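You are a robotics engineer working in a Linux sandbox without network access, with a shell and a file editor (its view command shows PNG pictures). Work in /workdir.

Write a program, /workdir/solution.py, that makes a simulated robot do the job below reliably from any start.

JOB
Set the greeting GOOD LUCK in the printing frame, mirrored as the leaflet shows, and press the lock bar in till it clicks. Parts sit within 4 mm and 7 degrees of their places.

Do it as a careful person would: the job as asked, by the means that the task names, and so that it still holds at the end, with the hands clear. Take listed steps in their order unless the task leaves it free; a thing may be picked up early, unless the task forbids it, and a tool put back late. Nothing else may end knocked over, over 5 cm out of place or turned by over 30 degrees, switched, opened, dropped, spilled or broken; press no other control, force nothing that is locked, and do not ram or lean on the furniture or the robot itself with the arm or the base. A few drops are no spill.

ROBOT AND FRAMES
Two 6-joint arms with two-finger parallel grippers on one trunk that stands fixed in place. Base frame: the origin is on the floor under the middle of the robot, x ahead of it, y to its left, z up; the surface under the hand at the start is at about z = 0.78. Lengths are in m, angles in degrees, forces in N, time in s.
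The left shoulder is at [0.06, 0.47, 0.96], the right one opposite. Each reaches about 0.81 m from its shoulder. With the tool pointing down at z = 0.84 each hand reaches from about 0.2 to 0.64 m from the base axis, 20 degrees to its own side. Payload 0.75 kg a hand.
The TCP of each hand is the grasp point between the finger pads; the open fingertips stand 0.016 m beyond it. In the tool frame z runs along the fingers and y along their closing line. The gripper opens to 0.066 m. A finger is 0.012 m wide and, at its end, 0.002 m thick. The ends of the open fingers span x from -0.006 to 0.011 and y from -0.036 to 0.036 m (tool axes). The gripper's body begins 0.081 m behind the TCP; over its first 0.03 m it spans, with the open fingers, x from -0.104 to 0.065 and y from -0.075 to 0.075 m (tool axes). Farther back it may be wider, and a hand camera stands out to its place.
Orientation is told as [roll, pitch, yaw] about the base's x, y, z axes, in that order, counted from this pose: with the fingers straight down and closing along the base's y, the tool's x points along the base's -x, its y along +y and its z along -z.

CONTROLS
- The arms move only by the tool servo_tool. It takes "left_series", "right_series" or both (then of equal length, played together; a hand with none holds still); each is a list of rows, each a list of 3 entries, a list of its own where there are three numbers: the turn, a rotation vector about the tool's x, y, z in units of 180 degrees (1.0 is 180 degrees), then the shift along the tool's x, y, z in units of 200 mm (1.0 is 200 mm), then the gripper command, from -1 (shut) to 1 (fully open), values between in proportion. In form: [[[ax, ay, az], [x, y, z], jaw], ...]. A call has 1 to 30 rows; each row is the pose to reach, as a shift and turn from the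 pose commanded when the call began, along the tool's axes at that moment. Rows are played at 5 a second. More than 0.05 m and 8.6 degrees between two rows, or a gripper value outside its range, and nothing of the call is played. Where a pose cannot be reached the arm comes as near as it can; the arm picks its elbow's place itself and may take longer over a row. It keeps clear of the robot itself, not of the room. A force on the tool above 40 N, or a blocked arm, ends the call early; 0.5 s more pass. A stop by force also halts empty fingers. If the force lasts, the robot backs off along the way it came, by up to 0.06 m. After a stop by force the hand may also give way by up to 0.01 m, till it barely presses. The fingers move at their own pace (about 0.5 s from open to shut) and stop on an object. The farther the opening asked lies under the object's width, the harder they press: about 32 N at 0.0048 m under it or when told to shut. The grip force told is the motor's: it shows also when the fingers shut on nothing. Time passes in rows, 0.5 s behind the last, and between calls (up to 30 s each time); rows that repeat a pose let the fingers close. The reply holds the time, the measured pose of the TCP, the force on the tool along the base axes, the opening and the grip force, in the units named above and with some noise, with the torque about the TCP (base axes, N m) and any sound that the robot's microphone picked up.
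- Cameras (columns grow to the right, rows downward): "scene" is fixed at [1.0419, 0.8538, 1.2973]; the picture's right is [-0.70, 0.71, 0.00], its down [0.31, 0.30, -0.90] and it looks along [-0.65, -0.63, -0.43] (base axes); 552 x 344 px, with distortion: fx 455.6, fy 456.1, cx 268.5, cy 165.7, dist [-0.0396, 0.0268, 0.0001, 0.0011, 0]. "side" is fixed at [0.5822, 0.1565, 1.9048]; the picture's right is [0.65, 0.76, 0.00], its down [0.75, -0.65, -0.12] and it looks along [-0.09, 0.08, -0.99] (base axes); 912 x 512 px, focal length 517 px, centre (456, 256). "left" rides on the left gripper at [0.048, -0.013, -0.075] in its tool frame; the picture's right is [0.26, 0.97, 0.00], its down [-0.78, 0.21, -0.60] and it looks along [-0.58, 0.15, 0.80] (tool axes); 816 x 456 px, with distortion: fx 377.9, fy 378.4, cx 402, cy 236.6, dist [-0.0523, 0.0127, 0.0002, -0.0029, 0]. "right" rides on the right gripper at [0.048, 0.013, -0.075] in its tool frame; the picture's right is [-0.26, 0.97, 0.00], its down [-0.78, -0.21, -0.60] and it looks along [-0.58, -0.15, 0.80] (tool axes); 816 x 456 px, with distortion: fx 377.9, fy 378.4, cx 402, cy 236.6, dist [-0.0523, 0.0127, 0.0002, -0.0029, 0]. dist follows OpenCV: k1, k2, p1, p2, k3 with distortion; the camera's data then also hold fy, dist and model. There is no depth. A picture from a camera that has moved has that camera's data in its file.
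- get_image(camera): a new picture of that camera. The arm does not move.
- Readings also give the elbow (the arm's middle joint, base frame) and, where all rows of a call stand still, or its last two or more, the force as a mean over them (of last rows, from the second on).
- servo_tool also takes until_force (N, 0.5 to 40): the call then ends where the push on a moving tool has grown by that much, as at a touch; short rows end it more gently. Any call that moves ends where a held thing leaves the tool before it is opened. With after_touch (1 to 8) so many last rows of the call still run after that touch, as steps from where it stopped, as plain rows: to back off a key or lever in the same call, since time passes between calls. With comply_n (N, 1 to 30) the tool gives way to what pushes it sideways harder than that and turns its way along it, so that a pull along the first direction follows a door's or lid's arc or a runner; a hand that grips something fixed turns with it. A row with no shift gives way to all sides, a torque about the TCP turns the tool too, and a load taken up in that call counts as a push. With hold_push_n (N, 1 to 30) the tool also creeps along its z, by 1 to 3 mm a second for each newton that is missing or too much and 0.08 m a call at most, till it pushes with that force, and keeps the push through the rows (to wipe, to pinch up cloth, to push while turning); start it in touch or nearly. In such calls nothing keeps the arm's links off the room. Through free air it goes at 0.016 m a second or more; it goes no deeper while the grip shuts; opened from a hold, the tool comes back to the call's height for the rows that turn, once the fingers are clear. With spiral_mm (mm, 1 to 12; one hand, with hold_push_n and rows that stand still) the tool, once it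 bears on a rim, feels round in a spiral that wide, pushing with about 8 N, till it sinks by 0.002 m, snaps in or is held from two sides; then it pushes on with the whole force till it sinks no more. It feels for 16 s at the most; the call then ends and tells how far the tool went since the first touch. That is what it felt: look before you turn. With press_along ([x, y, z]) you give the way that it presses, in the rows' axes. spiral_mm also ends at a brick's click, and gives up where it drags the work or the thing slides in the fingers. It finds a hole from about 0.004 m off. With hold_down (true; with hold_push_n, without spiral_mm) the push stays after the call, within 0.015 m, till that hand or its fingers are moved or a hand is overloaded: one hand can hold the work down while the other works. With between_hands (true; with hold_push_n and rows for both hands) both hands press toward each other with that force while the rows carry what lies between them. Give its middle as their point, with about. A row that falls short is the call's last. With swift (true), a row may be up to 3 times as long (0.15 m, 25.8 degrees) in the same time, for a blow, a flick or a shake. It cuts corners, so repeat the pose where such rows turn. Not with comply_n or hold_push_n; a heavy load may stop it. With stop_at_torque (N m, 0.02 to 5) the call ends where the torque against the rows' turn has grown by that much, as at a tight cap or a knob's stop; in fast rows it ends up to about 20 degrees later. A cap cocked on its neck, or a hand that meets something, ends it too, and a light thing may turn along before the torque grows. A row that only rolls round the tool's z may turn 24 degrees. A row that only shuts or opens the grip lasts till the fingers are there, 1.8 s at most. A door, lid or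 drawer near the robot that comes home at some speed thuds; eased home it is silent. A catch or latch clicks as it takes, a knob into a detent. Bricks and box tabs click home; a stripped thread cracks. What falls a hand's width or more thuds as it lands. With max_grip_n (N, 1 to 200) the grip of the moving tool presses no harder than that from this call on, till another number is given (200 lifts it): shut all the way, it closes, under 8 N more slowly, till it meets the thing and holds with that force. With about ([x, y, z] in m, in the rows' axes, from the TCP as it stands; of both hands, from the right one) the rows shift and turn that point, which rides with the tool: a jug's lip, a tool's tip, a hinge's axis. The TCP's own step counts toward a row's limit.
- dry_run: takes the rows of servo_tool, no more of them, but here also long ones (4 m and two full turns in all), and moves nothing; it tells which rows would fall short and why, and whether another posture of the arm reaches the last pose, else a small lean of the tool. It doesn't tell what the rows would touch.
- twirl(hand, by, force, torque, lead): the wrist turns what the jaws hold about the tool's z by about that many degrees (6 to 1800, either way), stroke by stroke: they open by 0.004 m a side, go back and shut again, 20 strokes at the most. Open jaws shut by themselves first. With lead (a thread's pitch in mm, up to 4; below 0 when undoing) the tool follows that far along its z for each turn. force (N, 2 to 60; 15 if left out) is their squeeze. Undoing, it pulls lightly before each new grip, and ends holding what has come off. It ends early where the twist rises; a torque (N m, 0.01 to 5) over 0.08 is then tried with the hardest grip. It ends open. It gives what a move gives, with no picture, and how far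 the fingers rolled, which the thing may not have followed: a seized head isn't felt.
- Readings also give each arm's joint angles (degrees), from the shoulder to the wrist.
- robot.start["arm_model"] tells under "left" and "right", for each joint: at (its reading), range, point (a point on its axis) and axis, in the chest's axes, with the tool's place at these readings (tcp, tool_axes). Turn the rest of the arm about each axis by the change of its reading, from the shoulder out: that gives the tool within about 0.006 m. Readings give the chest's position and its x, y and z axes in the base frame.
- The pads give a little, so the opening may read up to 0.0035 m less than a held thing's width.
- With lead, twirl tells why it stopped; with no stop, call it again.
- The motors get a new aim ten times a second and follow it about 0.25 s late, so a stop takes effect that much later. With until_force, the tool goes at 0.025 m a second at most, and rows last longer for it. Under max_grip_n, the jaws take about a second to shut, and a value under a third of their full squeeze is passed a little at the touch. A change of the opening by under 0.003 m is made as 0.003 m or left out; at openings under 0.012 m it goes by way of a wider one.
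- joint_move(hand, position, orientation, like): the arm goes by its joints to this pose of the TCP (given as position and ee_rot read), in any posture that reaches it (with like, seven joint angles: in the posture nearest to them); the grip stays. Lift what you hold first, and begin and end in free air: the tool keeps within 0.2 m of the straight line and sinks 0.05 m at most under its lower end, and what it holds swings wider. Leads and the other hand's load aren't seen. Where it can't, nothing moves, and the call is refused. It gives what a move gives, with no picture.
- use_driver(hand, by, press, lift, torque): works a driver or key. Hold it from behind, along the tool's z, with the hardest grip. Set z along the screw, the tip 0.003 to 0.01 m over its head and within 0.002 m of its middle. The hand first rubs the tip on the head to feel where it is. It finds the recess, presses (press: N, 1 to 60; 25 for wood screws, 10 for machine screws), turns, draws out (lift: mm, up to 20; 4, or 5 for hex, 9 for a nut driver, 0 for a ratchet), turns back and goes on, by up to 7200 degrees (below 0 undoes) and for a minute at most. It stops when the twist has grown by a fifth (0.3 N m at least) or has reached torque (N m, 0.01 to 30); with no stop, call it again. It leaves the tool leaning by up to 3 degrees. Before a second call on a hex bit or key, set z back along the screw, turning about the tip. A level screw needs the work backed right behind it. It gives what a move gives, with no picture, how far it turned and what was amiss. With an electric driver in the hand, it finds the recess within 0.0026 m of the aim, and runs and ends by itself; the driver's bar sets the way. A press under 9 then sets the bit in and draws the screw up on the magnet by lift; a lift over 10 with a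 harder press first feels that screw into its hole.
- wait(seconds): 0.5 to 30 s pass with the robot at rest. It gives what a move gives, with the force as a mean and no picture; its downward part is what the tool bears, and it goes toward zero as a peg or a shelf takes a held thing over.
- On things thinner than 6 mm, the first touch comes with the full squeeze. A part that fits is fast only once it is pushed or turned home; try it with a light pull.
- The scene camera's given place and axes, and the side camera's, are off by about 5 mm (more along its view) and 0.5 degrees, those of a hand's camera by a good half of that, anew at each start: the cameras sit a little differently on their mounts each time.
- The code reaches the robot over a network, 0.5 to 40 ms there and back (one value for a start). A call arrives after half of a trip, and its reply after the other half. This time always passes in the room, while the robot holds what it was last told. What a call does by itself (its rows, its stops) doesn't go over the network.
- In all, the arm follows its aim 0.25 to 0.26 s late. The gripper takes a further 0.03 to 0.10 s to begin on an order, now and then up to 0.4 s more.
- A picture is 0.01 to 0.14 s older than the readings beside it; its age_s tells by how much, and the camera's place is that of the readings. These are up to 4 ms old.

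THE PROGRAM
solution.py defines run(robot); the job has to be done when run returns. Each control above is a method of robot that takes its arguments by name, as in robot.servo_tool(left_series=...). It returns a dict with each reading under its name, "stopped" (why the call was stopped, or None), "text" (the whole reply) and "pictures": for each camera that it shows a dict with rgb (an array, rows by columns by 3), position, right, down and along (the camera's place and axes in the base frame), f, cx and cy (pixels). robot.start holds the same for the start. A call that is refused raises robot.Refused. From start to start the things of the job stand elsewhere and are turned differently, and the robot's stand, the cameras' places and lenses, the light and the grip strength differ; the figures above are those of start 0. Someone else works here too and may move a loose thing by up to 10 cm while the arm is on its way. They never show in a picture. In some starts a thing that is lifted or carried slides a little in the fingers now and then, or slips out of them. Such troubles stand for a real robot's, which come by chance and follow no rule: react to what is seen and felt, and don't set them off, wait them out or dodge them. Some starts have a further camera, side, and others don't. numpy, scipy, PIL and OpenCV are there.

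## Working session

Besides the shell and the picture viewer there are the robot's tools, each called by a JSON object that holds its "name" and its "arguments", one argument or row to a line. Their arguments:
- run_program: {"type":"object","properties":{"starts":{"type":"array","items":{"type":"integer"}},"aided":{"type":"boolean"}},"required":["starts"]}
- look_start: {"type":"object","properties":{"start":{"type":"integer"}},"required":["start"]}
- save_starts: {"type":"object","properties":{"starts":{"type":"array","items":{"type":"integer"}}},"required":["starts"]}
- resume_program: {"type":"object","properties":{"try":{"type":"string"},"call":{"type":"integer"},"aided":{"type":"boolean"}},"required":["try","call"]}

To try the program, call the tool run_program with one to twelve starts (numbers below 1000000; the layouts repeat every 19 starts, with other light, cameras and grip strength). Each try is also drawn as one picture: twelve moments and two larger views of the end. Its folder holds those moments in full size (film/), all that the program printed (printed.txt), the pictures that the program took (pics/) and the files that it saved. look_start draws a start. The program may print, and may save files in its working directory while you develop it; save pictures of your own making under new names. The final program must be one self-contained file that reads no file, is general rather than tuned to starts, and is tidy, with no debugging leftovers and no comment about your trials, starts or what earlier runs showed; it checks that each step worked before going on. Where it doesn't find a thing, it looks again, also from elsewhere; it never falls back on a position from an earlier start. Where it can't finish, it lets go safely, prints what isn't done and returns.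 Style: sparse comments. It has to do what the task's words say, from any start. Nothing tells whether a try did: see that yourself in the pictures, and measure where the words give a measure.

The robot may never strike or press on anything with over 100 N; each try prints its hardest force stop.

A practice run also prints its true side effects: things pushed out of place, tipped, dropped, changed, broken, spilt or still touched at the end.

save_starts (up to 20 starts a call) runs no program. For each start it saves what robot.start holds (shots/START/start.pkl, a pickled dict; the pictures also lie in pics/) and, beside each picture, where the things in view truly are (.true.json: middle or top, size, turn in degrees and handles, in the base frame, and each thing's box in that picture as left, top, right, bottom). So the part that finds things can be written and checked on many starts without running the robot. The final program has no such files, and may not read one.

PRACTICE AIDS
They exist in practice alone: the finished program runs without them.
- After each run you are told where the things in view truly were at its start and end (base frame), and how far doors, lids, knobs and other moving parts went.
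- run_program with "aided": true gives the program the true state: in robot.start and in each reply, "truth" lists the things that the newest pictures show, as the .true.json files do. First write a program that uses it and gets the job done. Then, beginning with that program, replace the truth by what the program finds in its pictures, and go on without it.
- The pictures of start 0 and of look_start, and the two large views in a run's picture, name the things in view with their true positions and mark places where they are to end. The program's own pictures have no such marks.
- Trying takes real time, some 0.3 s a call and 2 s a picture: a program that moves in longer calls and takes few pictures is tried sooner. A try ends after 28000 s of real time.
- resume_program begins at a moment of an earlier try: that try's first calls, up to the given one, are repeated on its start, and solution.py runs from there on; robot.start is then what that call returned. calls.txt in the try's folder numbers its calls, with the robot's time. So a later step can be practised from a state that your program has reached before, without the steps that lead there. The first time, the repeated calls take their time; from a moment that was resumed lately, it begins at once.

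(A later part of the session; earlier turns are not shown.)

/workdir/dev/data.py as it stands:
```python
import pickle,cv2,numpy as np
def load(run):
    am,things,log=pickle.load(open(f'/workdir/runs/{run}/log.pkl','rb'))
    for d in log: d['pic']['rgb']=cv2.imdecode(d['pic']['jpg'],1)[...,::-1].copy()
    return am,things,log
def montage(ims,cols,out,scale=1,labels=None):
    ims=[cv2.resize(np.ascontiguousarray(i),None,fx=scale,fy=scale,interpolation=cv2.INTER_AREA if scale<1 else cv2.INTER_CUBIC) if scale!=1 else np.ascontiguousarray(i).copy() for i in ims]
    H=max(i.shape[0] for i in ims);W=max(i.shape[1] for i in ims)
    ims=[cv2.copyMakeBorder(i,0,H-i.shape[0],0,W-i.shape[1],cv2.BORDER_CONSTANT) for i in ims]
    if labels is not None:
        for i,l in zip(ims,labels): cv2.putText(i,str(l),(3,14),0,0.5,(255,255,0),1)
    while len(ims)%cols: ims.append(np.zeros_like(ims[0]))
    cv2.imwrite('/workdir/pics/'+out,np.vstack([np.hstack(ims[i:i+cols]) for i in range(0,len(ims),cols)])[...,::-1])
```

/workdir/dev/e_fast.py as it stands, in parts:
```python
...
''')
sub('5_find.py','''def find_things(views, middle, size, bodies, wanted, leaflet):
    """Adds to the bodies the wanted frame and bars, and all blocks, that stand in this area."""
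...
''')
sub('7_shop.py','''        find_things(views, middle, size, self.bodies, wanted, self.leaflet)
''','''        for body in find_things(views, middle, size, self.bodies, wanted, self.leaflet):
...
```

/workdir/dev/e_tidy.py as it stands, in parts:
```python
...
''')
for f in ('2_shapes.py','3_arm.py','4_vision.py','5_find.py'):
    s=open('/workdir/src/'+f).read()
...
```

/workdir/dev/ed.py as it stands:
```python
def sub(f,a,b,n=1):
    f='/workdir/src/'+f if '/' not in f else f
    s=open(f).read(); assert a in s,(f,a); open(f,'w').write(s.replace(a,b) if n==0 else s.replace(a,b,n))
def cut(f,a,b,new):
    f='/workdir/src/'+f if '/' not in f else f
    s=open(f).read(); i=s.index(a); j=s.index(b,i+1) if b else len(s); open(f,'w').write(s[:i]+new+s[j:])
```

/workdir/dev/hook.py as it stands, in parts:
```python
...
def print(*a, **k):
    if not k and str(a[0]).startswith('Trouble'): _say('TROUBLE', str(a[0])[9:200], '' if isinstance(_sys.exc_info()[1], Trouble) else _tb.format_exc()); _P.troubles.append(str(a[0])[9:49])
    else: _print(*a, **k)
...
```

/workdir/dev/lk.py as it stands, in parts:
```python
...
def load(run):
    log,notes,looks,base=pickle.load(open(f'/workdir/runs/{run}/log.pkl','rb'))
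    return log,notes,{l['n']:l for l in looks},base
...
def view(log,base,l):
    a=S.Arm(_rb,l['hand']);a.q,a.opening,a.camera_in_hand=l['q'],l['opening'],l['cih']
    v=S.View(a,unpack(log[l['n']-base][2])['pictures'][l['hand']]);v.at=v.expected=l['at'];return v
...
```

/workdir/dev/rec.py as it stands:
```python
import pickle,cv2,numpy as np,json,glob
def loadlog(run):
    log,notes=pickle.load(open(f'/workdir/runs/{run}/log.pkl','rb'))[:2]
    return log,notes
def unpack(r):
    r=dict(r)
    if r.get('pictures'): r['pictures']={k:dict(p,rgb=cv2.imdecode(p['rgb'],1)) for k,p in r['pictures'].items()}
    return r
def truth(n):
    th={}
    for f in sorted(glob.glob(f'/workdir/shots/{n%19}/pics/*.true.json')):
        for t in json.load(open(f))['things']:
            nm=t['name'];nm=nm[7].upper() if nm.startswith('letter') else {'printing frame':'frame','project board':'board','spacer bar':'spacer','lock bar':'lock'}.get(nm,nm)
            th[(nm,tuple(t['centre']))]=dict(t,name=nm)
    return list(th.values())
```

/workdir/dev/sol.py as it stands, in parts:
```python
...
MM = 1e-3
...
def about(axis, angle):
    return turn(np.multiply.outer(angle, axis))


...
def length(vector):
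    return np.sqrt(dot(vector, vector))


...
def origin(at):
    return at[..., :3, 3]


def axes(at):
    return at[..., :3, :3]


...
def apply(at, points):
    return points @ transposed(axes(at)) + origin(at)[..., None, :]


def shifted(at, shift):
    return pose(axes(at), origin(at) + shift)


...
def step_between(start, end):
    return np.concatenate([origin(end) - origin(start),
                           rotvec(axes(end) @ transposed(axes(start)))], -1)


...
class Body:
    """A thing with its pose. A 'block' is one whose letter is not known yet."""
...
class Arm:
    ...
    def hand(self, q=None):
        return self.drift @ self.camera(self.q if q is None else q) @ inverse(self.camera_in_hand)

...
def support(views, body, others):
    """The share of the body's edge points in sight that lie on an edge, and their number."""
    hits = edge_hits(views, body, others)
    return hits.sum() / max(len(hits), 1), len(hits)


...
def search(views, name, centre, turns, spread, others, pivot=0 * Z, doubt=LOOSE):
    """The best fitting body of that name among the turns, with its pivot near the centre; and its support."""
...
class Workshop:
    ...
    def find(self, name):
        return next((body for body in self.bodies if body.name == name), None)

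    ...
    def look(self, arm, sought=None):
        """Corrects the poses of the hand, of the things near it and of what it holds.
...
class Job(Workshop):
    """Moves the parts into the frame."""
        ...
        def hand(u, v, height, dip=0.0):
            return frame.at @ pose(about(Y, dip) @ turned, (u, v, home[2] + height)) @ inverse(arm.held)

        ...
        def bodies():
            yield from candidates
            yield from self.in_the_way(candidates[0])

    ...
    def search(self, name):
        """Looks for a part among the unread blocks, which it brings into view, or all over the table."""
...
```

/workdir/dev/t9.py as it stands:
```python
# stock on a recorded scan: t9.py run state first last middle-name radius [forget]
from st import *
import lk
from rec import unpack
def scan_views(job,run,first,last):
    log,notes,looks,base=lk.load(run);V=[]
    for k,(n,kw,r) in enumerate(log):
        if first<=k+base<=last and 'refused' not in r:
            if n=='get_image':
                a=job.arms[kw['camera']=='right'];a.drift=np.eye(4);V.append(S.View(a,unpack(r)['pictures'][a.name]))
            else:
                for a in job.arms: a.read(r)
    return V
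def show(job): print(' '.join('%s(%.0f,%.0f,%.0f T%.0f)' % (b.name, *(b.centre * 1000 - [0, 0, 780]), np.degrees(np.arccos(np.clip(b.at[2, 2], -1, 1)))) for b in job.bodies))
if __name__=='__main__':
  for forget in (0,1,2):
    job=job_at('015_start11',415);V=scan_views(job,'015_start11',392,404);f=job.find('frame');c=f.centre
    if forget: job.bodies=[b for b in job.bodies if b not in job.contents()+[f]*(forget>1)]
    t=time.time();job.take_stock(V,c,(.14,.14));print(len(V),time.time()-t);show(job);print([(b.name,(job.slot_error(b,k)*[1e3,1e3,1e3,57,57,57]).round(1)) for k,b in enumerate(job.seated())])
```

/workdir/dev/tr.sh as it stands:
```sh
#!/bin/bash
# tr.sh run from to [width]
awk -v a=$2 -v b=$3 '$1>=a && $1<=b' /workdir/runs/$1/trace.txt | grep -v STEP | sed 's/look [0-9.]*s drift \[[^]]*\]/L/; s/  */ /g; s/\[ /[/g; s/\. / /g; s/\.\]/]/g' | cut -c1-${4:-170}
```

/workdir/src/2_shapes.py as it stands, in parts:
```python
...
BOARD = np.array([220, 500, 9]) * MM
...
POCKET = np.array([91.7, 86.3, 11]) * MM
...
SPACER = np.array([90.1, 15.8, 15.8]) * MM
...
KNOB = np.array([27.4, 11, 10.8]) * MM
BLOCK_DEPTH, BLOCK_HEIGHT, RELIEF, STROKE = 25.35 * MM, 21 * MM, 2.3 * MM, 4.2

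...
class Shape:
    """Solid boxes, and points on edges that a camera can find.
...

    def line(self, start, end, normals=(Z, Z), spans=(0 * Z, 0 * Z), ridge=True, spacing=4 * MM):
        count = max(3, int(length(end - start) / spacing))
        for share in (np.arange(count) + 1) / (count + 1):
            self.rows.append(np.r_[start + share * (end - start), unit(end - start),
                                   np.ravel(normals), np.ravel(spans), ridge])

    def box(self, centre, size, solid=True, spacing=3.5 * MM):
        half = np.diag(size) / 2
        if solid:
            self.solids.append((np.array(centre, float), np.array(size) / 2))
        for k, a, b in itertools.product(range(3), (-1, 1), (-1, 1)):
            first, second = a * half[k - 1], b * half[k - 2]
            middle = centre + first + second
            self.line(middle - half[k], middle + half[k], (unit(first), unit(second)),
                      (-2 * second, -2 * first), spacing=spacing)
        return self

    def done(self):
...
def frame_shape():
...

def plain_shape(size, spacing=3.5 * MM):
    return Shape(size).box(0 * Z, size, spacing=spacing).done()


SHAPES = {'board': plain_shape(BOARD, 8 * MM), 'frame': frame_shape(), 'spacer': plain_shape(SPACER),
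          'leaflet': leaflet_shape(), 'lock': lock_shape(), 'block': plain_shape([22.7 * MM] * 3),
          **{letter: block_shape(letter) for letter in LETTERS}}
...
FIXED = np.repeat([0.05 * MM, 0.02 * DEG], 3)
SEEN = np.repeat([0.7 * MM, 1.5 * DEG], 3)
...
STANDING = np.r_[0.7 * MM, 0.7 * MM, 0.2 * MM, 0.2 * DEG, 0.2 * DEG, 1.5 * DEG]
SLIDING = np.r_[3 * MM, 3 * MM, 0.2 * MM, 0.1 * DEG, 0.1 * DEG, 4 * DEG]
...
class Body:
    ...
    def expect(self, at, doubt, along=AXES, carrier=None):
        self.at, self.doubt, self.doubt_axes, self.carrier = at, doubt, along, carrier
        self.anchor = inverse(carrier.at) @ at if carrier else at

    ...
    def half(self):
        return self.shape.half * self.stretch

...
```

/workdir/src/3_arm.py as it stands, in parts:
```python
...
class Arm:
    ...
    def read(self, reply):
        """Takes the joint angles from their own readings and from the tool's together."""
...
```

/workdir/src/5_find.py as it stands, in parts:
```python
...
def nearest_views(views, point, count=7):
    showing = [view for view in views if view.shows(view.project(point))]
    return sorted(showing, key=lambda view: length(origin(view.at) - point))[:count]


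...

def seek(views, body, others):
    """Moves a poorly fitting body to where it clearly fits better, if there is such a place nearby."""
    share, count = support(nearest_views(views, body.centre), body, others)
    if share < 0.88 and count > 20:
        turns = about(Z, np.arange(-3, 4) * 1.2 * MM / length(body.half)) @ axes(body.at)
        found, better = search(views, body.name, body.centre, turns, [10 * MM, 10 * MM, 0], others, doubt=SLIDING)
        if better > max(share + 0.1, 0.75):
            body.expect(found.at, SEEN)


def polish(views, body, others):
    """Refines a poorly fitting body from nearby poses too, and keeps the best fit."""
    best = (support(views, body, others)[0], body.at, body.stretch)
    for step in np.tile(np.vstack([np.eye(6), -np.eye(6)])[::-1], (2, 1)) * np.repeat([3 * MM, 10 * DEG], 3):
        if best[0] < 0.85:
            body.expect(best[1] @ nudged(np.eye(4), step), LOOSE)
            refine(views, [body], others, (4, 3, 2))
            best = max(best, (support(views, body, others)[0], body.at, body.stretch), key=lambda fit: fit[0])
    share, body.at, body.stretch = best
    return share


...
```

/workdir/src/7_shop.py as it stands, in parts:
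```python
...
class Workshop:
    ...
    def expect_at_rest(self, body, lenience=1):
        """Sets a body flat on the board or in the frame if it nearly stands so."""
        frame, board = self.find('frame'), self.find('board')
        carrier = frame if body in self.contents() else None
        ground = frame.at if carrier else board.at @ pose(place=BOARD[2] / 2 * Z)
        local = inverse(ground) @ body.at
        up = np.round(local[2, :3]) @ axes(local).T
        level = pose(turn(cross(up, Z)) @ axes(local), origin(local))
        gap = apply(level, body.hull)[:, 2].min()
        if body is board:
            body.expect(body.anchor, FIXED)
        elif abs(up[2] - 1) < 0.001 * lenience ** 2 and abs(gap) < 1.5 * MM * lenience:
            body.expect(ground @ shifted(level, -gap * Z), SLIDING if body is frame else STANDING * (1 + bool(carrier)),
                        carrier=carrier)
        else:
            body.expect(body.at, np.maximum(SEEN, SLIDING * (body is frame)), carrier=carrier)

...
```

```bash
cd /workdir/dev; ./tr.sh 021_start100 452 530 190 | cut -c1-190 | grep -v "grip 66"
```

```text
 454 1002 L | C [0.2 0 0.1 0.1 0 0 ] s1.00/77
 455 1005 line 13 [3 -0.4 0.7 0.1 -0 0 ] F [1 0 2]
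 456 1006 line 3 [-0.3 0.4 0.5 -0 -0.2 0.1] F [7 10 -2]
 457 1008 line 19 [0.5 -0.4 0.3 0 0 -0.2] F [1 -0 2]
 458 1009 grip 0.0 -> 24.3 F 33
 459 1010 line 32 [0.7 0.9 0.4 0.1 -0.1 0.3] F [-1 -1 -4]
 461 1014 L | frame [-0.2 0.4 0 0 -0 -0.1] s1.00/79 | held [0.3 -0 -0.8 0 -0.5 0.1] s0.97/63 | slot [-2 -2.6 36.6 -0 0.6 0.1]
 462 1016 line 9 uv [-0.8 2.1 1.2 0.2 0.1 -0 ] F [1 3 2]
 463 1018 line 2 uv [0.7 0.9 1.2 0 -0.1 -0.1] F [1 1 -2]
 464 1018 line 2 uv [0.8 1 1.5 0.1 -0.1 -0.1] F [0 2 -3]
 465 1020 line 23 uv [2.7 1.9 4 0.4 -0.2 0.1] F [1 4 10]
 466 1020 L | held [0.2 0.1 -0.2 0.1 0.1 -0 ] s0.92/50 | slot [-0.2 -0.8 9.6 0.5 -0.4 0.2]
 467 1023 line 27 uv [1 -0.4 -1.1 -0.1 -0.1 0.2] F [-1 2 -4]
 468 1023 L | frame [-0.1 0.1 -0 0 -0 -0 ] s1.00/78 | held [-0.1 -0 -0 0 -0.2 0.1] s0.96/63 | slot [0.7 -1.2 36 0.4 -0.2 0.4]
 469 1025 line 9 uv [0.4 1.1 -0.4 0.4 -0.2 0.2] F [1 1 3]
 470 1026 line 1 uv [-0.1 0.4 -1.5 -0.1 0.1 0.2] F [-3 -9 1]
 471 1028 line 20 uv [0.6 2.1 4.1 0.3 -0.1 0 ] F [1 2 9]
 472 1028 L | held [0.2 0.1 -0.1 0 0.4 0 ] s0.96/53 | slot [-1.8 -0.8 10.1 0.3 -0.5 0.1]
 473 1031 line 27 uv [0.3 0.2 -0.7 -0.1 -0.2 -0.1] F [0 0 -3]
 474 1031 L | frame [-0.1 -0.1 -0 0 -0 -0 ] s1.00/79 | held [-0.2 -0.1 0.1 0 -0.3 0 ] s0.97/63 | slot [-1.8 -0.1 36.9 0.3 -0.3 0 ]
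 475 1033 line 10 uv [0.8 0.6 -0.1 -0.2 -0 0.2] F [0 3 2]
 476 1034 line 1 uv [0.7 0.8 -2.1 -0 -0.1 0 ] F [4 11 -2]
 477 1035 line 2 uv [0.3 -0.4 -0.5 -0 -0.1 -0 ] F [5 12 -2]
 478 1037 line 21 uv [2.5 0.4 4.5 0.1 -0.2 -0.4] F [1 -0 7]
 479 1037 L | held [0.1 0 0 0 0.2 0 ] s0.89/53 | slot [-0.3 -2.2 9.9 0.1 -0.4 -0.1]
 480 1039 line 27 uv [2.1 0 -1.6 -0.1 0.1 -0.1] F [0 -0 -4]
 480 1039 TROUBLE the C does not enter the frame 
 480 1039 RECOVER [[477.2 -106.3 793.8]]
 481 1041 line 27 uv [0.7 0.8 -0.8 -0.1 -0.1 0.3] F [1 1 -4]
 484 1044 L | held [-0 0 -0.1 0.1 -0.4 0.1] s0.93/63
 485 1047 line 23 [-0.1 1 -2.1 -0.3 0 0 ] F [-2 -1 0]
 486 1048 line 6 [0.6 1.7 1.5 -0.2 -0.1 0.2] F [0 0 6]
 487 1049 grip 33.8 -> 34.2 F 0
 488 1050 line 32 [-0.9 -0.7 -0.5 0.1 -0 0 ] F [0 -1 -4]
 490 1052 L | C [-0.6 0.2 0.1 0 0.1 0.3] s0.97/75
 502 1085 stock 15s 5 @477,-106,120 board(446,-48,4 T0) frame(477,-106,14 T0) lock(350,-123,18 T90) T(451,106,20 T0) Q(387,106,20 T0) K(516,41,20 T0) P(516,-261,19 T0) G(521,-93,24 T0) O(500
 502 1085 plan 0.0s C right axis 1 lean 1 -> 1 [376.3 -146.7 799.7] -> [465 -112.6 804.1] SLOT
 504 1098 L | C [0 0.2 -0.1 0 0.1 0 ] s1.00/75
 505 1100 line 15 [1.5 0.3 1 0.2 -0.1 -0 ] F [0 1 2]
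 506 1101 line 2 [0.9 -0.1 -0.5 0.1 0.1 -0 ] F [2 1 1]
 507 1102 line 18 [-0.3 0.4 0.6 0.1 -0 -0.2] F [2 0 2]
 508 1103 grip 0.0 -> 24.3 F 33
 509 1105 line 32 [-0.2 -0.4 -0.1 -0 0 0.1] F [-0 0 -4]
 511 1107 L | frame [-0.1 0.3 0 0 -0 -0 ] s0.99/77 | held [0.2 -0 -1 0.1 -0.4 0.2] s0.94/62 | slot [-1.3 -2.6 35.8 -0.2 0.5 0 ]
 512 1110 line 9 uv [-0.8 0.1 -0.5 -0 0 -0.2] F [0 2 2]
 513 1112 line 21 uv [1.6 1.2 4 0.4 -0.1 -0 ] F [1 4 11]
 514 1112 L | held [0.2 0 -0.3 0.1 0.1 -0 ] s0.94/49 | slot [-0.9 -2 9.6 0.5 -0.3 0.3]
 515 1114 line 27 uv [0.9 -0 -1.2 -0.3 -0.1 0.2] F [1 0 -4]
 516 1114 L | frame [0 -0.2 0 0 0 0.2] s1.00/77 | held [-0.1 -0.1 0 0.1 -0.1 0.1] s0.95/62 | slot [-0.5 -1.9 35.9 0.2 -0.3 0.2]
 517 1116 line 9 uv [-2.2 1.8 0.9 0.3 -0.1 0.1] F [-1 2 3]
 518 1118 line 3 uv [-0.6 0.4 -1.2 -0.1 -0.1 0.2] F [-3 -6 1]
 519 1120 line 20 uv [-0.1 0.7 1.1 0.1 -0 -0.2] F [0 1 3]
 520 1120 L | held [0.2 0.1 -0.1 -0 0.2 -0 ] s0.94/51 | slot [-2.4 -2.1 7 0 -0.3 -0 ]
 521 1122 line 5 uv [-1 -1.7 -0.6 -0.5 -0 0 ] F [-5 -12 1]
 522 1123 grip 28.8 -> 29.3 F 0
 523 1124 line 32 uv [0.9 0 0.3 0.2 -0.1 0.1] F [2 3 -3]
 525 1125 L | C [-0.5 -0.6 0.2 0.1 0.1 0.1] s0.98/61 | slot [-0.4 -1.2 0.2 0 0.1 0.1]
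 525 1125 plan 0.6s K left axis 0 lean 23 -> 23 [516.5 41.2 799.5] -> [386.5 -27.8 799.5] stage
 529 1141 L | K [-0.9 -0.1 -0 0 0 0.2] s1.00/75
 530 1143 line 14 [0 -1.2 2.2 -0.3 -0.5 0.2] F [-5 5 1]
```

```bash
cd /workdir/dev; OMP_NUM_THREADS=1 python3 lk.py 021_start100 472 479 514 520; cat > t37.py <<'E'
# descents of letters into the frame: slot, lean, error, force, height
import sys,re,glob,numpy as np
rows=[]
for f in sorted(glob.glob('/workdir/runs/01[89]*/trace.txt')+glob.glob('/workdir/runs/02*/trace.txt')):
    L=open(f).read().split('\n');cur=None
    for i,l in enumerate(L):
        m=re.search(r'plan \S+ (\S+) (\w+) axis (\d) lean (\d+) -> (\d+).*(SLOT|stage)',l)
        if m: cur=m
        m=re.search(r'look.*\| held.*slot \[(.*?)\]',l)
        if m and '| frame' not in l and cur and cur[6]=='SLOT' and len(cur[1])==1:
            e=np.array(m[1].split(),float);a=re.findall(r'\[(.*?)\]',L[i-1])
            if len(a)<2: continue
            err,F=(np.array(x.split(),float) for x in a[:2]);rows.append((cur[1],f.split('/')[3][9:],l.split()[0],cur[5],e[:3],err[:3],F[2]))
for n in 'GODLUCK':
    R=[r for r in rows if r[0]==n];print(n,len(R),'height',np.percentile([r[4][2] for r in R],[10,50,90]).round(1))
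    for r in R:
        if r[6]>6 and r[5][2]>2.5: print('   ',*r[1:])
E
python3 t37.py
```

```text
G 26 height [0.6 1.9 4.4]
O 52 height [0.8 2.5 5.6]
    44 121 8 [-4.1 -9.  13.8] [-1.  -6.8 12.5] 15.0
D 25 height [0.5 2.4 5. ]
L 24 height [4.4 6.  7.3]
U 24 height [3.2 4.4 6.1]
C 27 height [3.5 5.5 9.6]
    100 466 1 [-0.2 -0.8  9.6] [2.7 1.9 4. ] 10.0
    100 472 1 [-1.8 -0.8 10.1] [0.6 2.1 4.1] 9.0
    100 479 1 [-0.3 -2.2  9.9] [2.5 0.4 4.5] 7.0
    100 514 1 [-0.9 -2.   9.6] [1.6 1.2 4. ] 11.0
K 23 height [4.6 5.9 7.5]
```

View /workdir/pics/m.png

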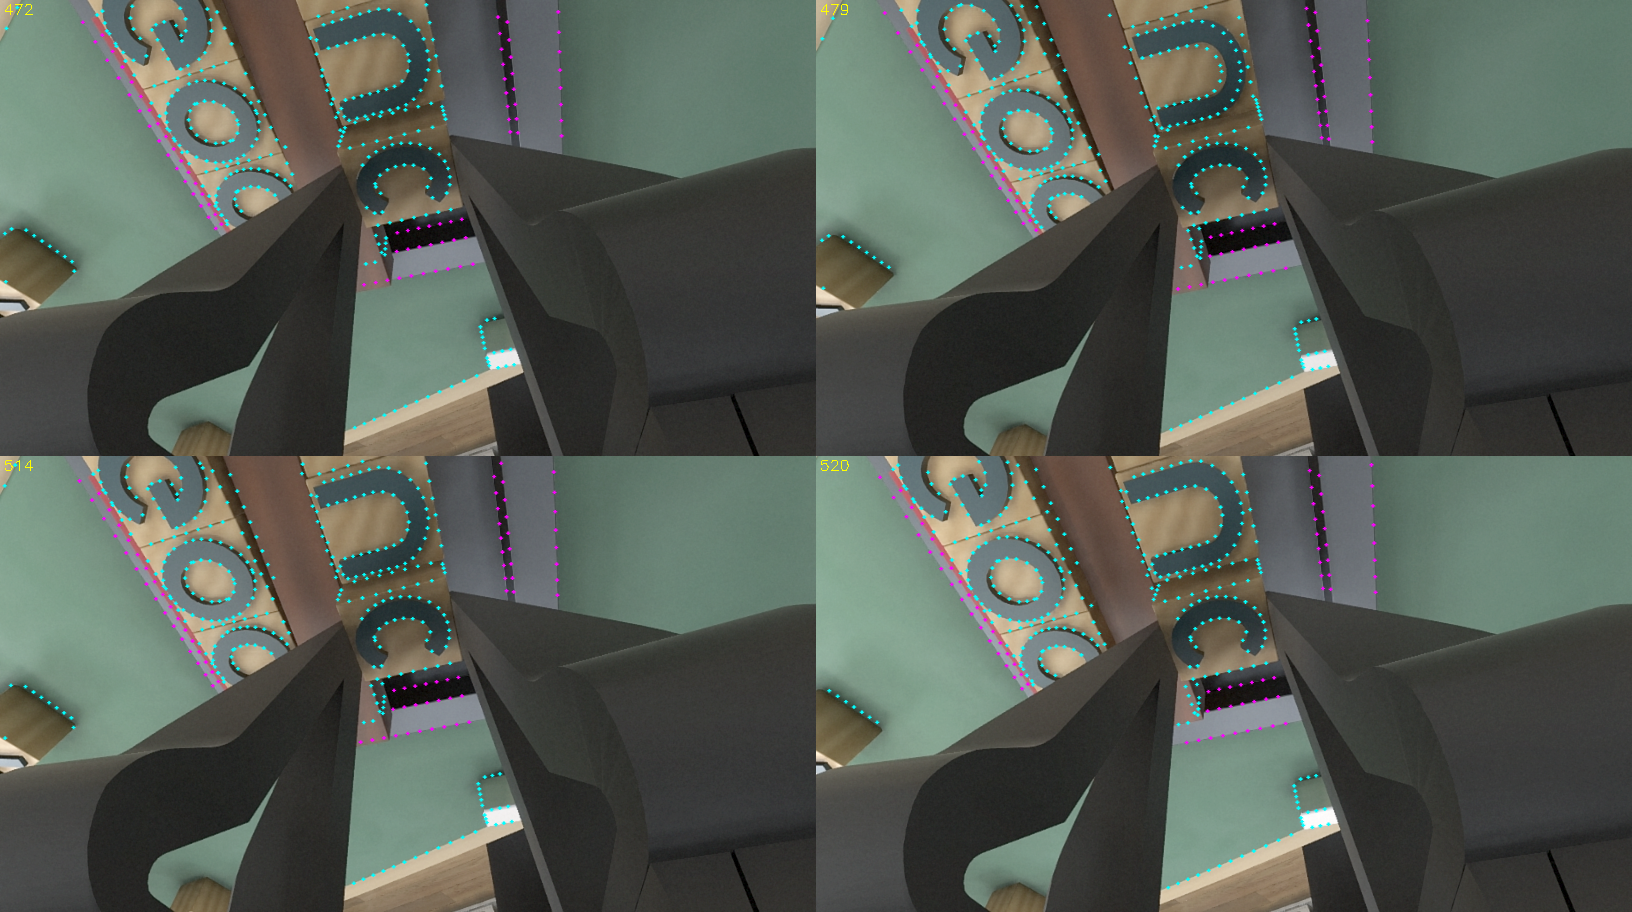

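```bash
cd /workdir/dev; grep -n "plan.*spacer" ../runs/021_start100/trace.txt | cut -c1-150; n=$(grep "plan.*spacer.*SLOT" ../runs/021_start100/trace.txt | tail -1 | awk '{print $1}'); ./tr.sh 021_start100 $n $((n+32)) 200
```

```text
165: 313   740 plan 0.0s spacer right axis 1 lean 8 -> 8 [385.9  -6.1 796.8] -> [ 479.5 -100.4  801.8] SLOT
185: 333   770 plan 0.0s spacer right axis 1 lean 1 -> 1 [ 482.2 -113.8  801.8] -> [480.7 -98.7 801.7] SLOT
 333 770 L | fr [0.4 1.2 -0.1] | spacer [7 -4.1 0.1 -0 -0.1 0.7] s0.93/30 | slot [7.6 -13.1 0.1 0 -0.1 0.8]
 333 770 plan 0.0s spacer right axis 1 lean 1 -> 1 [482.2 -113.8 801.8] -> [480.7 -98.7 801.7] SLOT
 336 779 L | spacer [-0.2 -0.3 -0 0.1 0 -0 ] s0.84/32 | slot [7.7 -13 -0 0 -0 1 ]
 337 782 line 14 uv [0.6 -0.5 -1.2 -0.1 -0.2 0.1] F [2 4 2]
 338 783 line 17 uv [1.4 -0.1 0.4 0.1 -0.2 0 ] F [-0 2 3]
 339 784 line 1 uv [-1.1 -1.1 -1.9 -0.3 -0 0.2] F [-2 -2 2]
 340 785 grip 0.0 -> 14.8 F 33
 341 787 line 32 uv [-0.9 1 -0.9 -0.2 0.1 0.1] F [1 1 -5]
 343 788 L | frame [0.1 0.5 -0.1 -0 -0 -0 ] s1.00/70 | held [-0.1 -0.1 -0.8 -0.2 -0.9 -0.2] s0.81/26 | slot [-2.9 -9.2 36.2 -0.3 1 0.8]
 344 790 line 9 uv [-0.4 2.5 0.2 0.3 0.1 0.4] F [5 12 -2]
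 345 791 line 3 uv [0.2 0.9 -0.5 0.3 -0.2 0.1] F [5 12 -1]
 346 792 line 1 uv [0.7 0.2 -1.8 -0.1 -0 0 ] F [-5 -10 -0]
 347 794 line 14 uv [0.9 -0.8 -0.4 0 0 0.1] F [1 2 3]
 348 797 line 10 uv [3.1 1 4 0.7 -0.2 -0.6] F [1 1 5]
 349 797 L | held [-0.1 0.1 -0.2 -0.1 -2 1.3] s0.76/25 | slot [4.9 -10.5 5.2 0.5 1.6 -1.4]
 350 798 grip 19.3 -> 18.6 F 0
 351 800 line 32 uv [-0.9 -0.2 -0.6 -0.1 -0.3 0.3] F [-0 0 -4]
 352 801 grip 66.0 -> 65.7 F 0
 353 801 L | spacer [0.8 0.7 -0 0.1 0 -1.7] s0.75/31 | slot [-0 -9.5 0 0 0 -1.7]
 355 804 L | spacer [0.4 -1.3 0.2 -0 -0 0.9] s0.53/47 | slot [0.3 -10.4 0.1 -0 -0 -0.7]
 356 806 line 14 uv [-0.8 0.1 1.4 0.2 0.1 0.3] F [1 2 3]
 357 808 line 19 uv [0 1.6 1.2 0.1 0 -0 ] F [1 1 3]
 358 809 line 2 uv [1.1 0.8 0.9 0.1 -0.3 -0.1] F [4 12 -3]
 359 810 grip 53.2 -> 53.6 F 0
 360 811 line 2 uv [0.7 0.1 1.3 0.1 -0.3 0.3] F [-2 -7 1]
 361 812 grip 40.7 -> 41.8 F 4
 362 813 grip 49.3 -> 49.0 F 0
 363 815 line 32 uv [-1.1 -0.1 0.2 0 0.1 0.1] F [1 1 -4]
 364 815 grip 66.0 -> 65.7 F 0
 365 815 L | spacer [0.5 -0.3 0 0 -0 0.1] s0.63/48 | slot [0.7 -0.6 0.1 0 -0 0.1]
 365 815 plan 0.9s L left axis 1 lean 30 -> 30 [439.6 198.5 799.4] -> [386.5 -27.8 799.5] stage
```

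```bash
cd /workdir/dev; ./tr.sh 021_start100 313 332 200; OMP_NUM_THREADS=1 python3 lk.py 021_start100 333 343 349 353 355 365
```

```text
 313 740 L | D [-0.4 0.6 0.2 0 0 -0.8] s1.00/80 | slot [-1.2 -0.2 0.2 0 0 -0.5]
 313 740 plan 0.0s spacer right axis 1 lean 8 -> 8 [385.9 -6.1 796.8] -> [479.5 -100.4 801.8] SLOT
 315 745 L | spacer [0.8 -0.4 -0 -0.1 -0 0.2] s0.94/31
 316 747 line 13 [2.4 -1.7 -1.4 -0.1 -0 -0 ] F [-1 -1 2]
 317 748 line 3 [0.7 -0.2 -1.4 -0.1 -0 0 ] F [2 3 -4]
 318 750 line 17 [-0.9 1 0.1 -0.2 0 0.2] F [2 2 2]
 319 751 line 1 [1 -2.2 -0 -0 -0 0.1] F [7 10 -2]
 320 752 grip 0.0 -> 14.8 F 33
 321 753 line 32 [1.1 -1.4 -2.2 -0.1 0.1 -0 ] F [1 1 -4]
 323 758 L | frame [0.1 0.4 0 0 0 -0.2] s0.99/74 | held [0.1 -0.1 -0.4 -0.1 -0.5 0.1] s1.00/26 | slot [-2.2 -11.1 34.5 -0 -0.5 0.4]
 324 760 line 7 uv [0.2 -1 -0.5 -0.2 -0 -0 ] F [-1 -2 1]
 325 761 line 1 uv [1.3 0.5 -0.3 0 -0.1 -0.1] F [-4 -8 -1]
 326 762 line 1 uv [0.4 0.5 0.3 -0 -0.1 0.2] F [4 11 -2]
 327 764 line 16 uv [1.6 -0.7 -0.4 -0.1 -0.1 -0.2] F [-0 -1 1]
 328 766 line 9 uv [-0.4 0.2 -1.1 -0.2 -0.1 -0.1] F [1 1 3]
 329 766 L | held [0 -0 0 0 0 -0] s1.00/26 | slot [0.7 -11.1 -0.1 -0.2 -0.1 -0.3]
 330 768 grip 19.3 -> 18.6 F 0
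 331 770 line 32 uv [-1.1 1 -0 0.2 0.1 0.2] F [1 1 -4]
 332 770 grip 66.0 -> 65.7 F 0
```

View /workdir/pics/m.png

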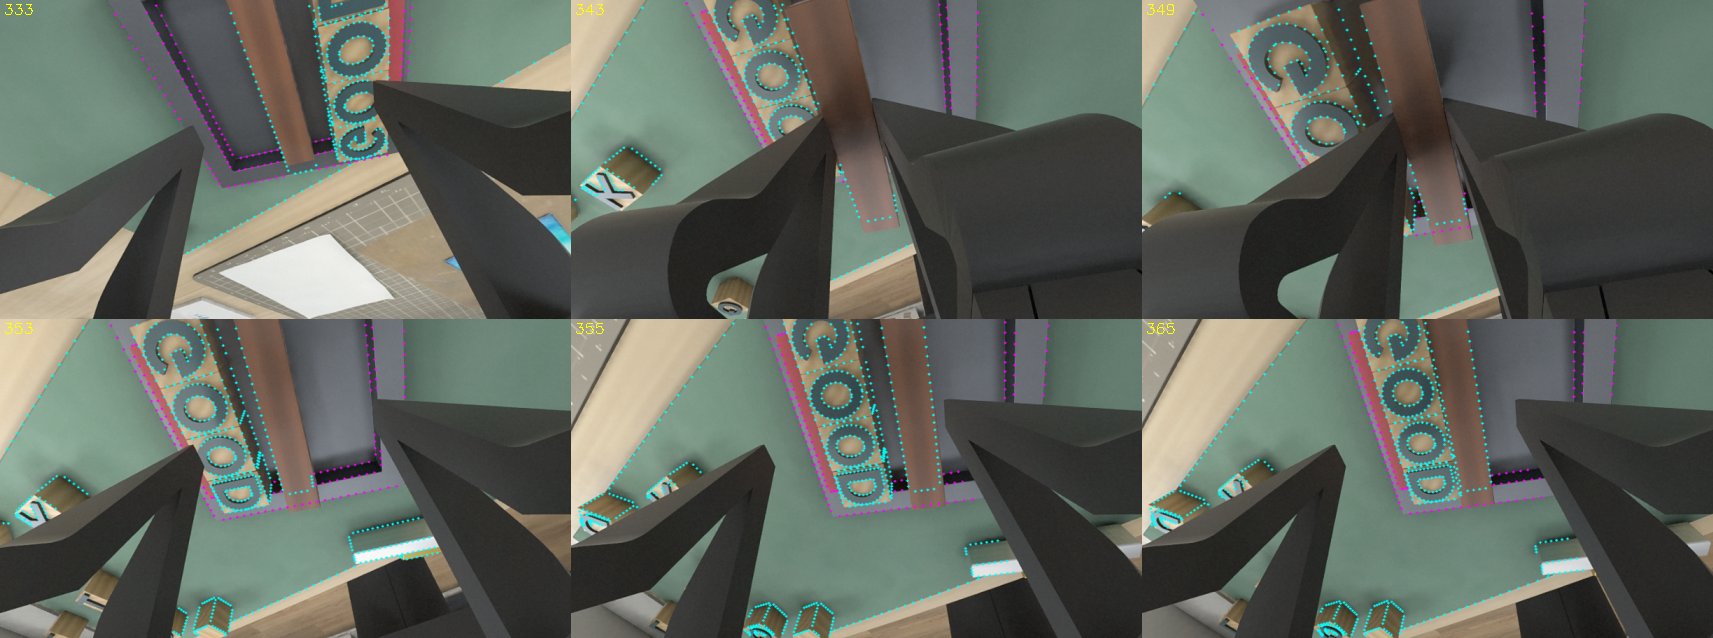

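```bash
cd /workdir/dev; cat > t38.py <<'E'
# bars' looks in the frame
import sys,re,glob,numpy as np
for name in ('spacer','lock'):
  for f in sorted(glob.glob('/workdir/runs/01[89]*/trace.txt')+glob.glob('/workdir/runs/02*/trace.txt')):
    L=open(f).read().split('\n');cur=None;out=[]
    for i,l in enumerate(L):
        m=re.search(r'plan \S+ (\S+) (\w+) axis (\d) lean (\d+) -> (\d+).*(SLOT|stage)',l)
        if m: cur=m
        m=re.search(r'look.*\| (held|%s) .*s(\d\.\d\d)/(\d+).*slot \[(.*?)\]'%name,l)
        if m and cur and cur[1]==name:
            e=np.array(m[4].split(),float)
            if e[2]<20: out.append('%s%.0f,%.0f s%.0f/%s'%('h'*(m[1]=='held'),e[0],e[2],float(m[2])*100,m[3]))
    if out: print(name[0],f.split('/')[3][9:],' | '.join(out).replace('-0','0'))
E
python3 t38.py
```

```text
s 42 h1,0 s90/49 | 1,0 s100/33 | 0,0 s100/49 | 0,0 s82/11
s 43 h0,0 s100/27 | -1,0 s94/31 | -1,0 s89/18 | -1,0 s100/26
s 44 h0,-1 s100/24 | 0,0 s100/33 | 0,0 s97/33 | h0,1 s88/25 | 0,0 s100/33 | 0,0 s93/84 | 0,0 s97/31
s 45 h1,1 s97/39 | 0,0 s100/40 | 0,0 s97/87 | 0,0 s100/33
s 49 h1,1 s100/45 | 0,0 s100/33 | 0,0 s92/85 | 0,0 s100/29
s 50 h0,0 s100/27 | 0,0 s100/33 | 0,0 s98/87 | 0,0 s100/33
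s 51 h1,1 s97/42 | 0,0 s100/32 | 0,0 s89/87 | 0,0 s100/33
s 53 h-1,2 s100/26 | 0,0 s97/34 | 0,0 s96/49 | 0,0 s100/8
s 55 h0,3 s98/42 | 0,0 s94/34 | 0,0 s99/87 | 0,0 s100/33
s 60 h1,1 s100/41 | 0,0 s91/33 | 0,0 s100/87 | 0,0 s97/29
s 62 h1,0 s98/48 | 0,0 s100/32 | 0,0 s90/94 | 0,0 s100/34
s 73 h1,1 s100/35 | 0,0 s100/37 | 0,0 s98/89 | 0,0 s100/33
s 107 h1,2 s96/26 | 0,0 s91/32 | 0,0 s98/86 | 0,0 s100/33
s 108 h1,1 s100/27 | 0,0 s97/33 | 0,0 s90/87 | 0,0 s100/33
s 66 h1,0 s93/49 | 1,0 s100/33 | 1,0 s100/42 | 1,0 s89/45
s 100 h1,0 s100/26 | 8,0 s93/30 | 8,0 s84/32 | h5,5 s76/25 | 0,0 s75/31 | 0,0 s53/47 | 1,0 s63/48
s 101 h1,2 s96/27 | 0,0 s100/51 | 0,0 s89/87 | -1,0 s100/33
s 102 h1,0 s100/40 | 0,0 s94/79 | 0,0 s98/87 | 0,1 s100/33
s 103 h0,2 s100/26 | 0,0 s100/33 | 0,0 s100/87 | 0,0 s97/29
s 105 h0,1 s89/52 | 0,0 s100/53 | 0,0 s84/91 | 0,0 s94/33
s 109 h0,0 s100/44 | 0,0 s100/33 | 0,0 s100/83 | 0,0 s100/29
s 110 h-1,2 s100/27 | 0,0 s97/37 | 0,0 s100/53 | 0,0 s94/36
s 111 h0,0 s96/26 | -1,0 s100/33 | 0,0 s100/90 | 0,0 s100/33
s 75 h0,1 s94/41 | 1,0 s100/35 | 1,0 s100/49 | 1,0 s100/10
l 42 h0,2 s90/71 | 0,0 s87/88
l 44 h0,1 s94/34 | 0,0 s87/76
l 45 h0,2 s80/35 | 0,0 s79/70
l 49 h0,3 s90/42 | 0,0 s93/69
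l 50 h0,1 s89/28 | 0,0 s85/74
l 51 h0,2 s92/26 | 0,0 s83/75
l 53 h0,3 s79/42 | 0,0 s76/62
l 55 h0,3 s82/43 | 0,0 s81/74
l 60 h0,1 s83/48 | 0,0 s90/72
l 62 h0,3 s86/72 | 0,0 s91/96
l 73 h-1,4 s90/41 | 0,0 s84/74
l 107 h0,1 s93/29 | 0,0 s92/74
l 108 h0,1 s96/28 | 0,0 s82/68
l 66 h0,1 s96/28 | 0,0 s79/75
l 100 h0,3 s90/68 | 0,0 s88/101
l 101 h1,1 s95/40 | 0,0 s85/78
l 102 h0,1 s85/34 | 0,0 s79/68
l 103 h0,2 s76/38 | 0,0 s87/75
l 105 h0,4 s89/70 | 0,0 s88/96
l 109 h0,2 s84/43 | 0,0 s88/75
l 110 h0,3 s81/75 | 0,0 s85/97
l 111 h0,5 s95/38 | 0,0 s93/81
l 75 h0,2 s84/40 | 0,0 s84/69
```

```bash
cd /workdir/dev; cat t26.py; cat > e_bar.py <<'E'
from ed import *
sub('2_shapes.py','''    def box(self, centre, size, solid=True, spacing=3.5 * MM):
''','''    def box(self, centre, size, solid=True, spacing=3.5 * MM, least=3):
''')
sub('2_shapes.py','''ridge=True, spacing=4 * MM):
        count = max(3, int(''','''ridge=True, spacing=4 * MM, least=3):
        count = max(least, int(''')
sub('2_shapes.py','''spacing=spacing)
        return self
''','''spacing=spacing, least=least)
        return self
''')
sub('2_shapes.py','''def plain_shape(size, spacing=3.5 * MM):
    return Shape(size).box(0 * Z, size, spacing=spacing).done()


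SHAPES = {'board': plain_shape(BOARD, 8 * MM), 'frame': frame_shape(), 'spacer': plain_shape(SPACER),
''','''def plain_shape(size, **density):
    return Shape(size).box(0 * Z, size, **density).done()


SHAPES = {'board': plain_shape(BOARD, spacing=8 * MM), 'frame': frame_shape(), 'spacer': plain_shape(SPACER, least=10),
''')
sub('7_shop.py','''        gap = apply(level, body.hull)[:, 2].min()
        if body is board:
            body.expect(body.anchor, FIXED)
        elif abs(up[2] - 1) < 0.001 * lenience ** 2 and abs(gap) < 1.5 * MM * lenience:
            body.expect(ground @ shifted(level, -gap * Z), SLIDING if body is frame else STANDING * (1 + bool(carrier)),
                        carrier=carrier)
''','''        points = apply(level, body.hull)
        gap, shift = points[:, 2].min(), 0 * Z
        if carrier:
            shift = np.maximum(-POCKET / 2 - points.min(0), 0) + np.minimum(POCKET / 2 - points.max(0), 0)
        if body is board:
            body.expect(body.anchor, FIXED)
        elif abs(up[2] - 1) < 0.001 * lenience ** 2 and abs(gap) < 1.5 * MM * lenience:
            body.expect(ground @ shifted(level, np.r_[shift[:2], -gap]),
                        SLIDING if body is frame else STANDING * (1 + bool(carrier)), carrier=carrier)
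''')
sub('7_shop.py','''"""Sets a body flat on the board or in the frame if it nearly stands so."""''','''"""Sets a body flat on the board, or between the frame's walls, if it nearly stands so."""''')
cut('5_find.py','def seek(','def polish(','''def seek(views, body, others):
    """Moves a poorly fitting body to where it clearly fits better; the spacer may have an end on the rim."""
    share, count = support(nearest_views(views, body.centre), body, others)
    tilts = [0, -RIM_TILT, RIM_TILT] if body.name == 'spacer' and body.carrier else [0]
    yawed = about(Z, np.arange(-3, 4) * 1.2 * MM / length(body.half)) @ axes(body.at)
    for tilt, centre in zip(tilts, body.centre + np.outer(np.abs(tilts), body.half[0] * Z)):
        if share < 0.88 and count > 20:
            found, better = search(views, body.name, centre, yawed @ about(Y, tilt), [10 * MM, 10 * MM, 0],
                                   others, doubt=SLIDING)
            if better > max(share + 0.1, 0.75):
                share = better
                body.expect(found.at, SEEN)


''')
sub('2_shapes.py',"BLOCK_DEPTH, BLOCK_HEIGHT,","RIM_TILT = POCKET[2] / POCKET[0]\nBLOCK_DEPTH, BLOCK_HEIGHT,")
E
python3 e_bar.py; cd ..; ./build.sh
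```

```text
# replay looks: errors of frame and contents against truth
from scans import *
from sol import *
import builtins
def replay(run):
    log,notes,looks,base=lk.load(run);job=S.Job(rb);rows=[];last={}
    for n,l in sorted(looks.items()):
        T=log[n-base][2].get('truth',[]);tf=[t for t in T if t['name']=='printing frame']
        job.bodies=lk.bodies(l['before']);fr=job.find('frame')
        if not tf or not fr: continue
        arm=job.arms[l['hand']=='right'];v=lk.view(log,base,l);v.expected=l['model'];v.at=l['drift0']@l['model']
        arm.camera_in_hand=l['cih'];arm.q=l['q'];arm.opening=l['opening'];arm.camera=lambda q,c=None,m=l['model']:m;arm.drift=l['drift0'];v.arm=arm
        if length(fr.centre-origin(arm.hand()))>.13+length(fr.half): continue
        arm.load=arm.held=None
        if l['load']: arm.load=Body(l['load'][0],l['load'][1]);arm.load.stretch=l['load'][2];arm.load.elastic=False;arm.held=l['held0']
        sought=job.bodies[l['sought']] if l['sought'] and len(l['before'])==len(l['after']) else None
        job.photo=lambda a:v
        def errs():
            t=tf[0];yaw=np.radians(t['yaw']);R=about(Z,yaw);out={'frame':(np.array(t['centre'])-fr.centre)*1000}
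            for k,b in enumerate(job.contents()):
                c=[x for x in T if short(x['name'])==b.name]
                if c and len(v.edges(b,job.bodies+[arm.load]*bool(arm.load))[0])>12:
                    x=min(c,key=lambda x:length(x['centre']-b.centre));e=((np.array(x['centre'])-t['centre'])@R-(b.centre-fr.centre)@axes(fr.at))*1000
                    if length(e[:2])<15: out[b.name+str(k)]=e
            return out
        e0=errs();t0=time.process_time()
        try: job.look(arm,sought);tr=''
        except Trouble as e: tr=str(e)
        rows.append((n,e0,errs(),axes(fr.at),tr,time.process_time()-t0))
    return rows
tot=np.zeros(6)
for run in sys.argv[1:]:
    rows=replay(run);s=[]
    for i,(n,e0,e1,R,tr,dt) in enumerate(rows):
        off=np.median([r[2]['frame'] for r in rows[max(0,i-6):i+7]],0)
        a,b=((e['frame']-off)@R for e in (e0,e1));tot[0]+=1;tot[5]+=dt
        if length(b[:2])>2.8: s.append('%d:F(%.0f,%.0f>%.0f,%.0f)'%(n,*a[:2],*b[:2]));tot[1]+=1;tot[2]+=length(a[:2])<2
        bad=[k for k in e1 if k!='frame' and length(e1[k][:2])>2.8]
        if bad: s.append('%d:%s(%.0f,%.0f)'%(n,'+'.join(k[0] for k in bad),*e1[bad[0]][:2]));tot[3]+=1
        if tr: s.append('%d:T'%n);tot[4]+=1
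    print(run[4:],*s,flush=True)
print('looks,frame bad,newly,content bad,troubles,cpu',tot)
2244 solution.py
```

```bash
cd /workdir/dev; cat > t39.py <<'E'
# replay looks near the spacer, printing where it ends: t39.py run[:first-last] ...
from scans import *
from sol import *
np.set_printoptions(precision=0,suppress=True)
for arg in sys.argv[1:]:
    run,_,rng=arg.partition(':');a,b=map(int,rng.split('-')) if rng else (0,9999)
    log,notes,looks,base=lk.load(run);job=S.Job(rb);out=[];cnt=0;sh=[]
    for n,l in sorted(looks.items()):
        job.bodies=lk.bodies(l['before']);fr=job.find('frame')
        if not a<=n<=b or not fr: continue
        arm=job.arms[l['hand']=='right'];v=lk.view(log,base,l);v.expected=l['model'];v.at=l['drift0']@l['model']
        arm.camera_in_hand=l['cih'];arm.q=l['q'];arm.opening=l['opening'];arm.camera=lambda q,c=None,m=l['model']:m;arm.drift=l['drift0'];v.arm=arm
        arm.load=arm.held=None
        if l['load']: arm.load=Body(l['load'][0],l['load'][1]);arm.load.stretch=l['load'][2];arm.load.elastic=False;arm.held=l['held0']
        sp=job.find('spacer') or (arm.load if arm.load and arm.load.name=='spacer' else None)
        if not sp or length(sp.centre-origin(arm.hand()))>.13: continue
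        sought=job.bodies[l['sought']] if l['sought'] and len(l['before'])==len(l['after']) else None
        job.photo=lambda a:v;old=[x[1] for x in l['after']+[l['load']]*bool(l['load']) if x[0]=='spacer'][0]
        try: ok=job.look(arm,sought);tr='' if ok else 'unseen'
        except Trouble as e: tr=str(e)
        d=step_between(old,sp.at).reshape(2,3)@axes(old);d=np.r_[d[0]*1e3,np.degrees(d[1])];s=support([v],sp,job.bodies+[arm.load]*bool(arm.load));cnt+=1
        if sp is sought or sp is arm.load: sh.append(s[0])
        if rng or tr or np.abs(d[:3]).max()>2 or abs(d[4])>3: out.append('%d%s %s s%.2f/%d %s'%(n,'h'*(sp is arm.load),d,*s,tr))
    print(run[4:],cnt,'min s%.2f'%min(sh+[1]),*out,sep='\n   ' if rng else ' ',flush=True)
E
OMP_NUM_THREADS=1 python3 t39.py 021_start100:313-480 | sed 's/  */ /g; s/\. / /g; s/-0/0/g'
```

```text
start100
 32
 min s0.71
 313 [ 0 0 0 0 0 0.] s1.00/95 
 315 [0 0 0 0 0 0.] s0.91/43 
 323h [0 0 0 0 0 0.] s1.00/35 
 329h [0 0 0 0 0 0.] s1.00/35 
 333 [-7 0 0 0 0 0.] s1.00/43 
 336 [-8 0 0 0 0 0.] s1.00/45 
 343h [0 0 0 0 0 0.] s0.71/38 
 349h [1 0 0 1 8 1.] s0.76/38 
 353 [0 -1 5 2 7 1.] s0.77/43 
 355 [-5 0 6 0 6 0.] s0.95/55 
 365 [-5 0 6 0 6 0.] s0.95/57 
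 374 [-1 -1 0 0 0 2.] s0.64/11 
 380 [0 0 0 0 0 0.] s0.48/5 
 384 [0 0 0 0 0 0.] s0.00/0 
 390 [-13 0 5 0 -7 -3.] s0.83/61 
 393 [0 0 0 0 0 0.] s0.45/83 
 398 [-6 -1 5 0 7 1.] s0.96/89 
 409 [-1 0 0 0 0 0.] s0.00/0 
 415 [-1 0 0 0 0 0.] s0.00/0 
 419 [-1 0 0 0 0 0.] s0.00/0 
 426 [0 0 0 0 0 0.] s0.58/43 
 429 [-1 0 0 0 0 0.] s0.60/48 
 434 [-3 -1 5 0 7 1.] s0.83/84 
 444 [0 0 0 0 0 0.] s0.48/23 
 450 [0 0 0 0 0 1.] s0.57/26 
 454 [ 7 -1 0 0 0 1.] s0.84/56 
 461 [0 0 0 0 0 0.] s0.97/10 
 466 [ 0 0 0 0 0 1.] s0.47/25 
 468 [ 0 0 0 0 0 0.] s1.00/8 
 472 [ 0 0 0 0 0 0.] s0.42/23 
 474 [ 0 0 0 0 0 0.] s0.09/11 
 479 [ 0 0 0 0 0 0.] s0.62/25 
```

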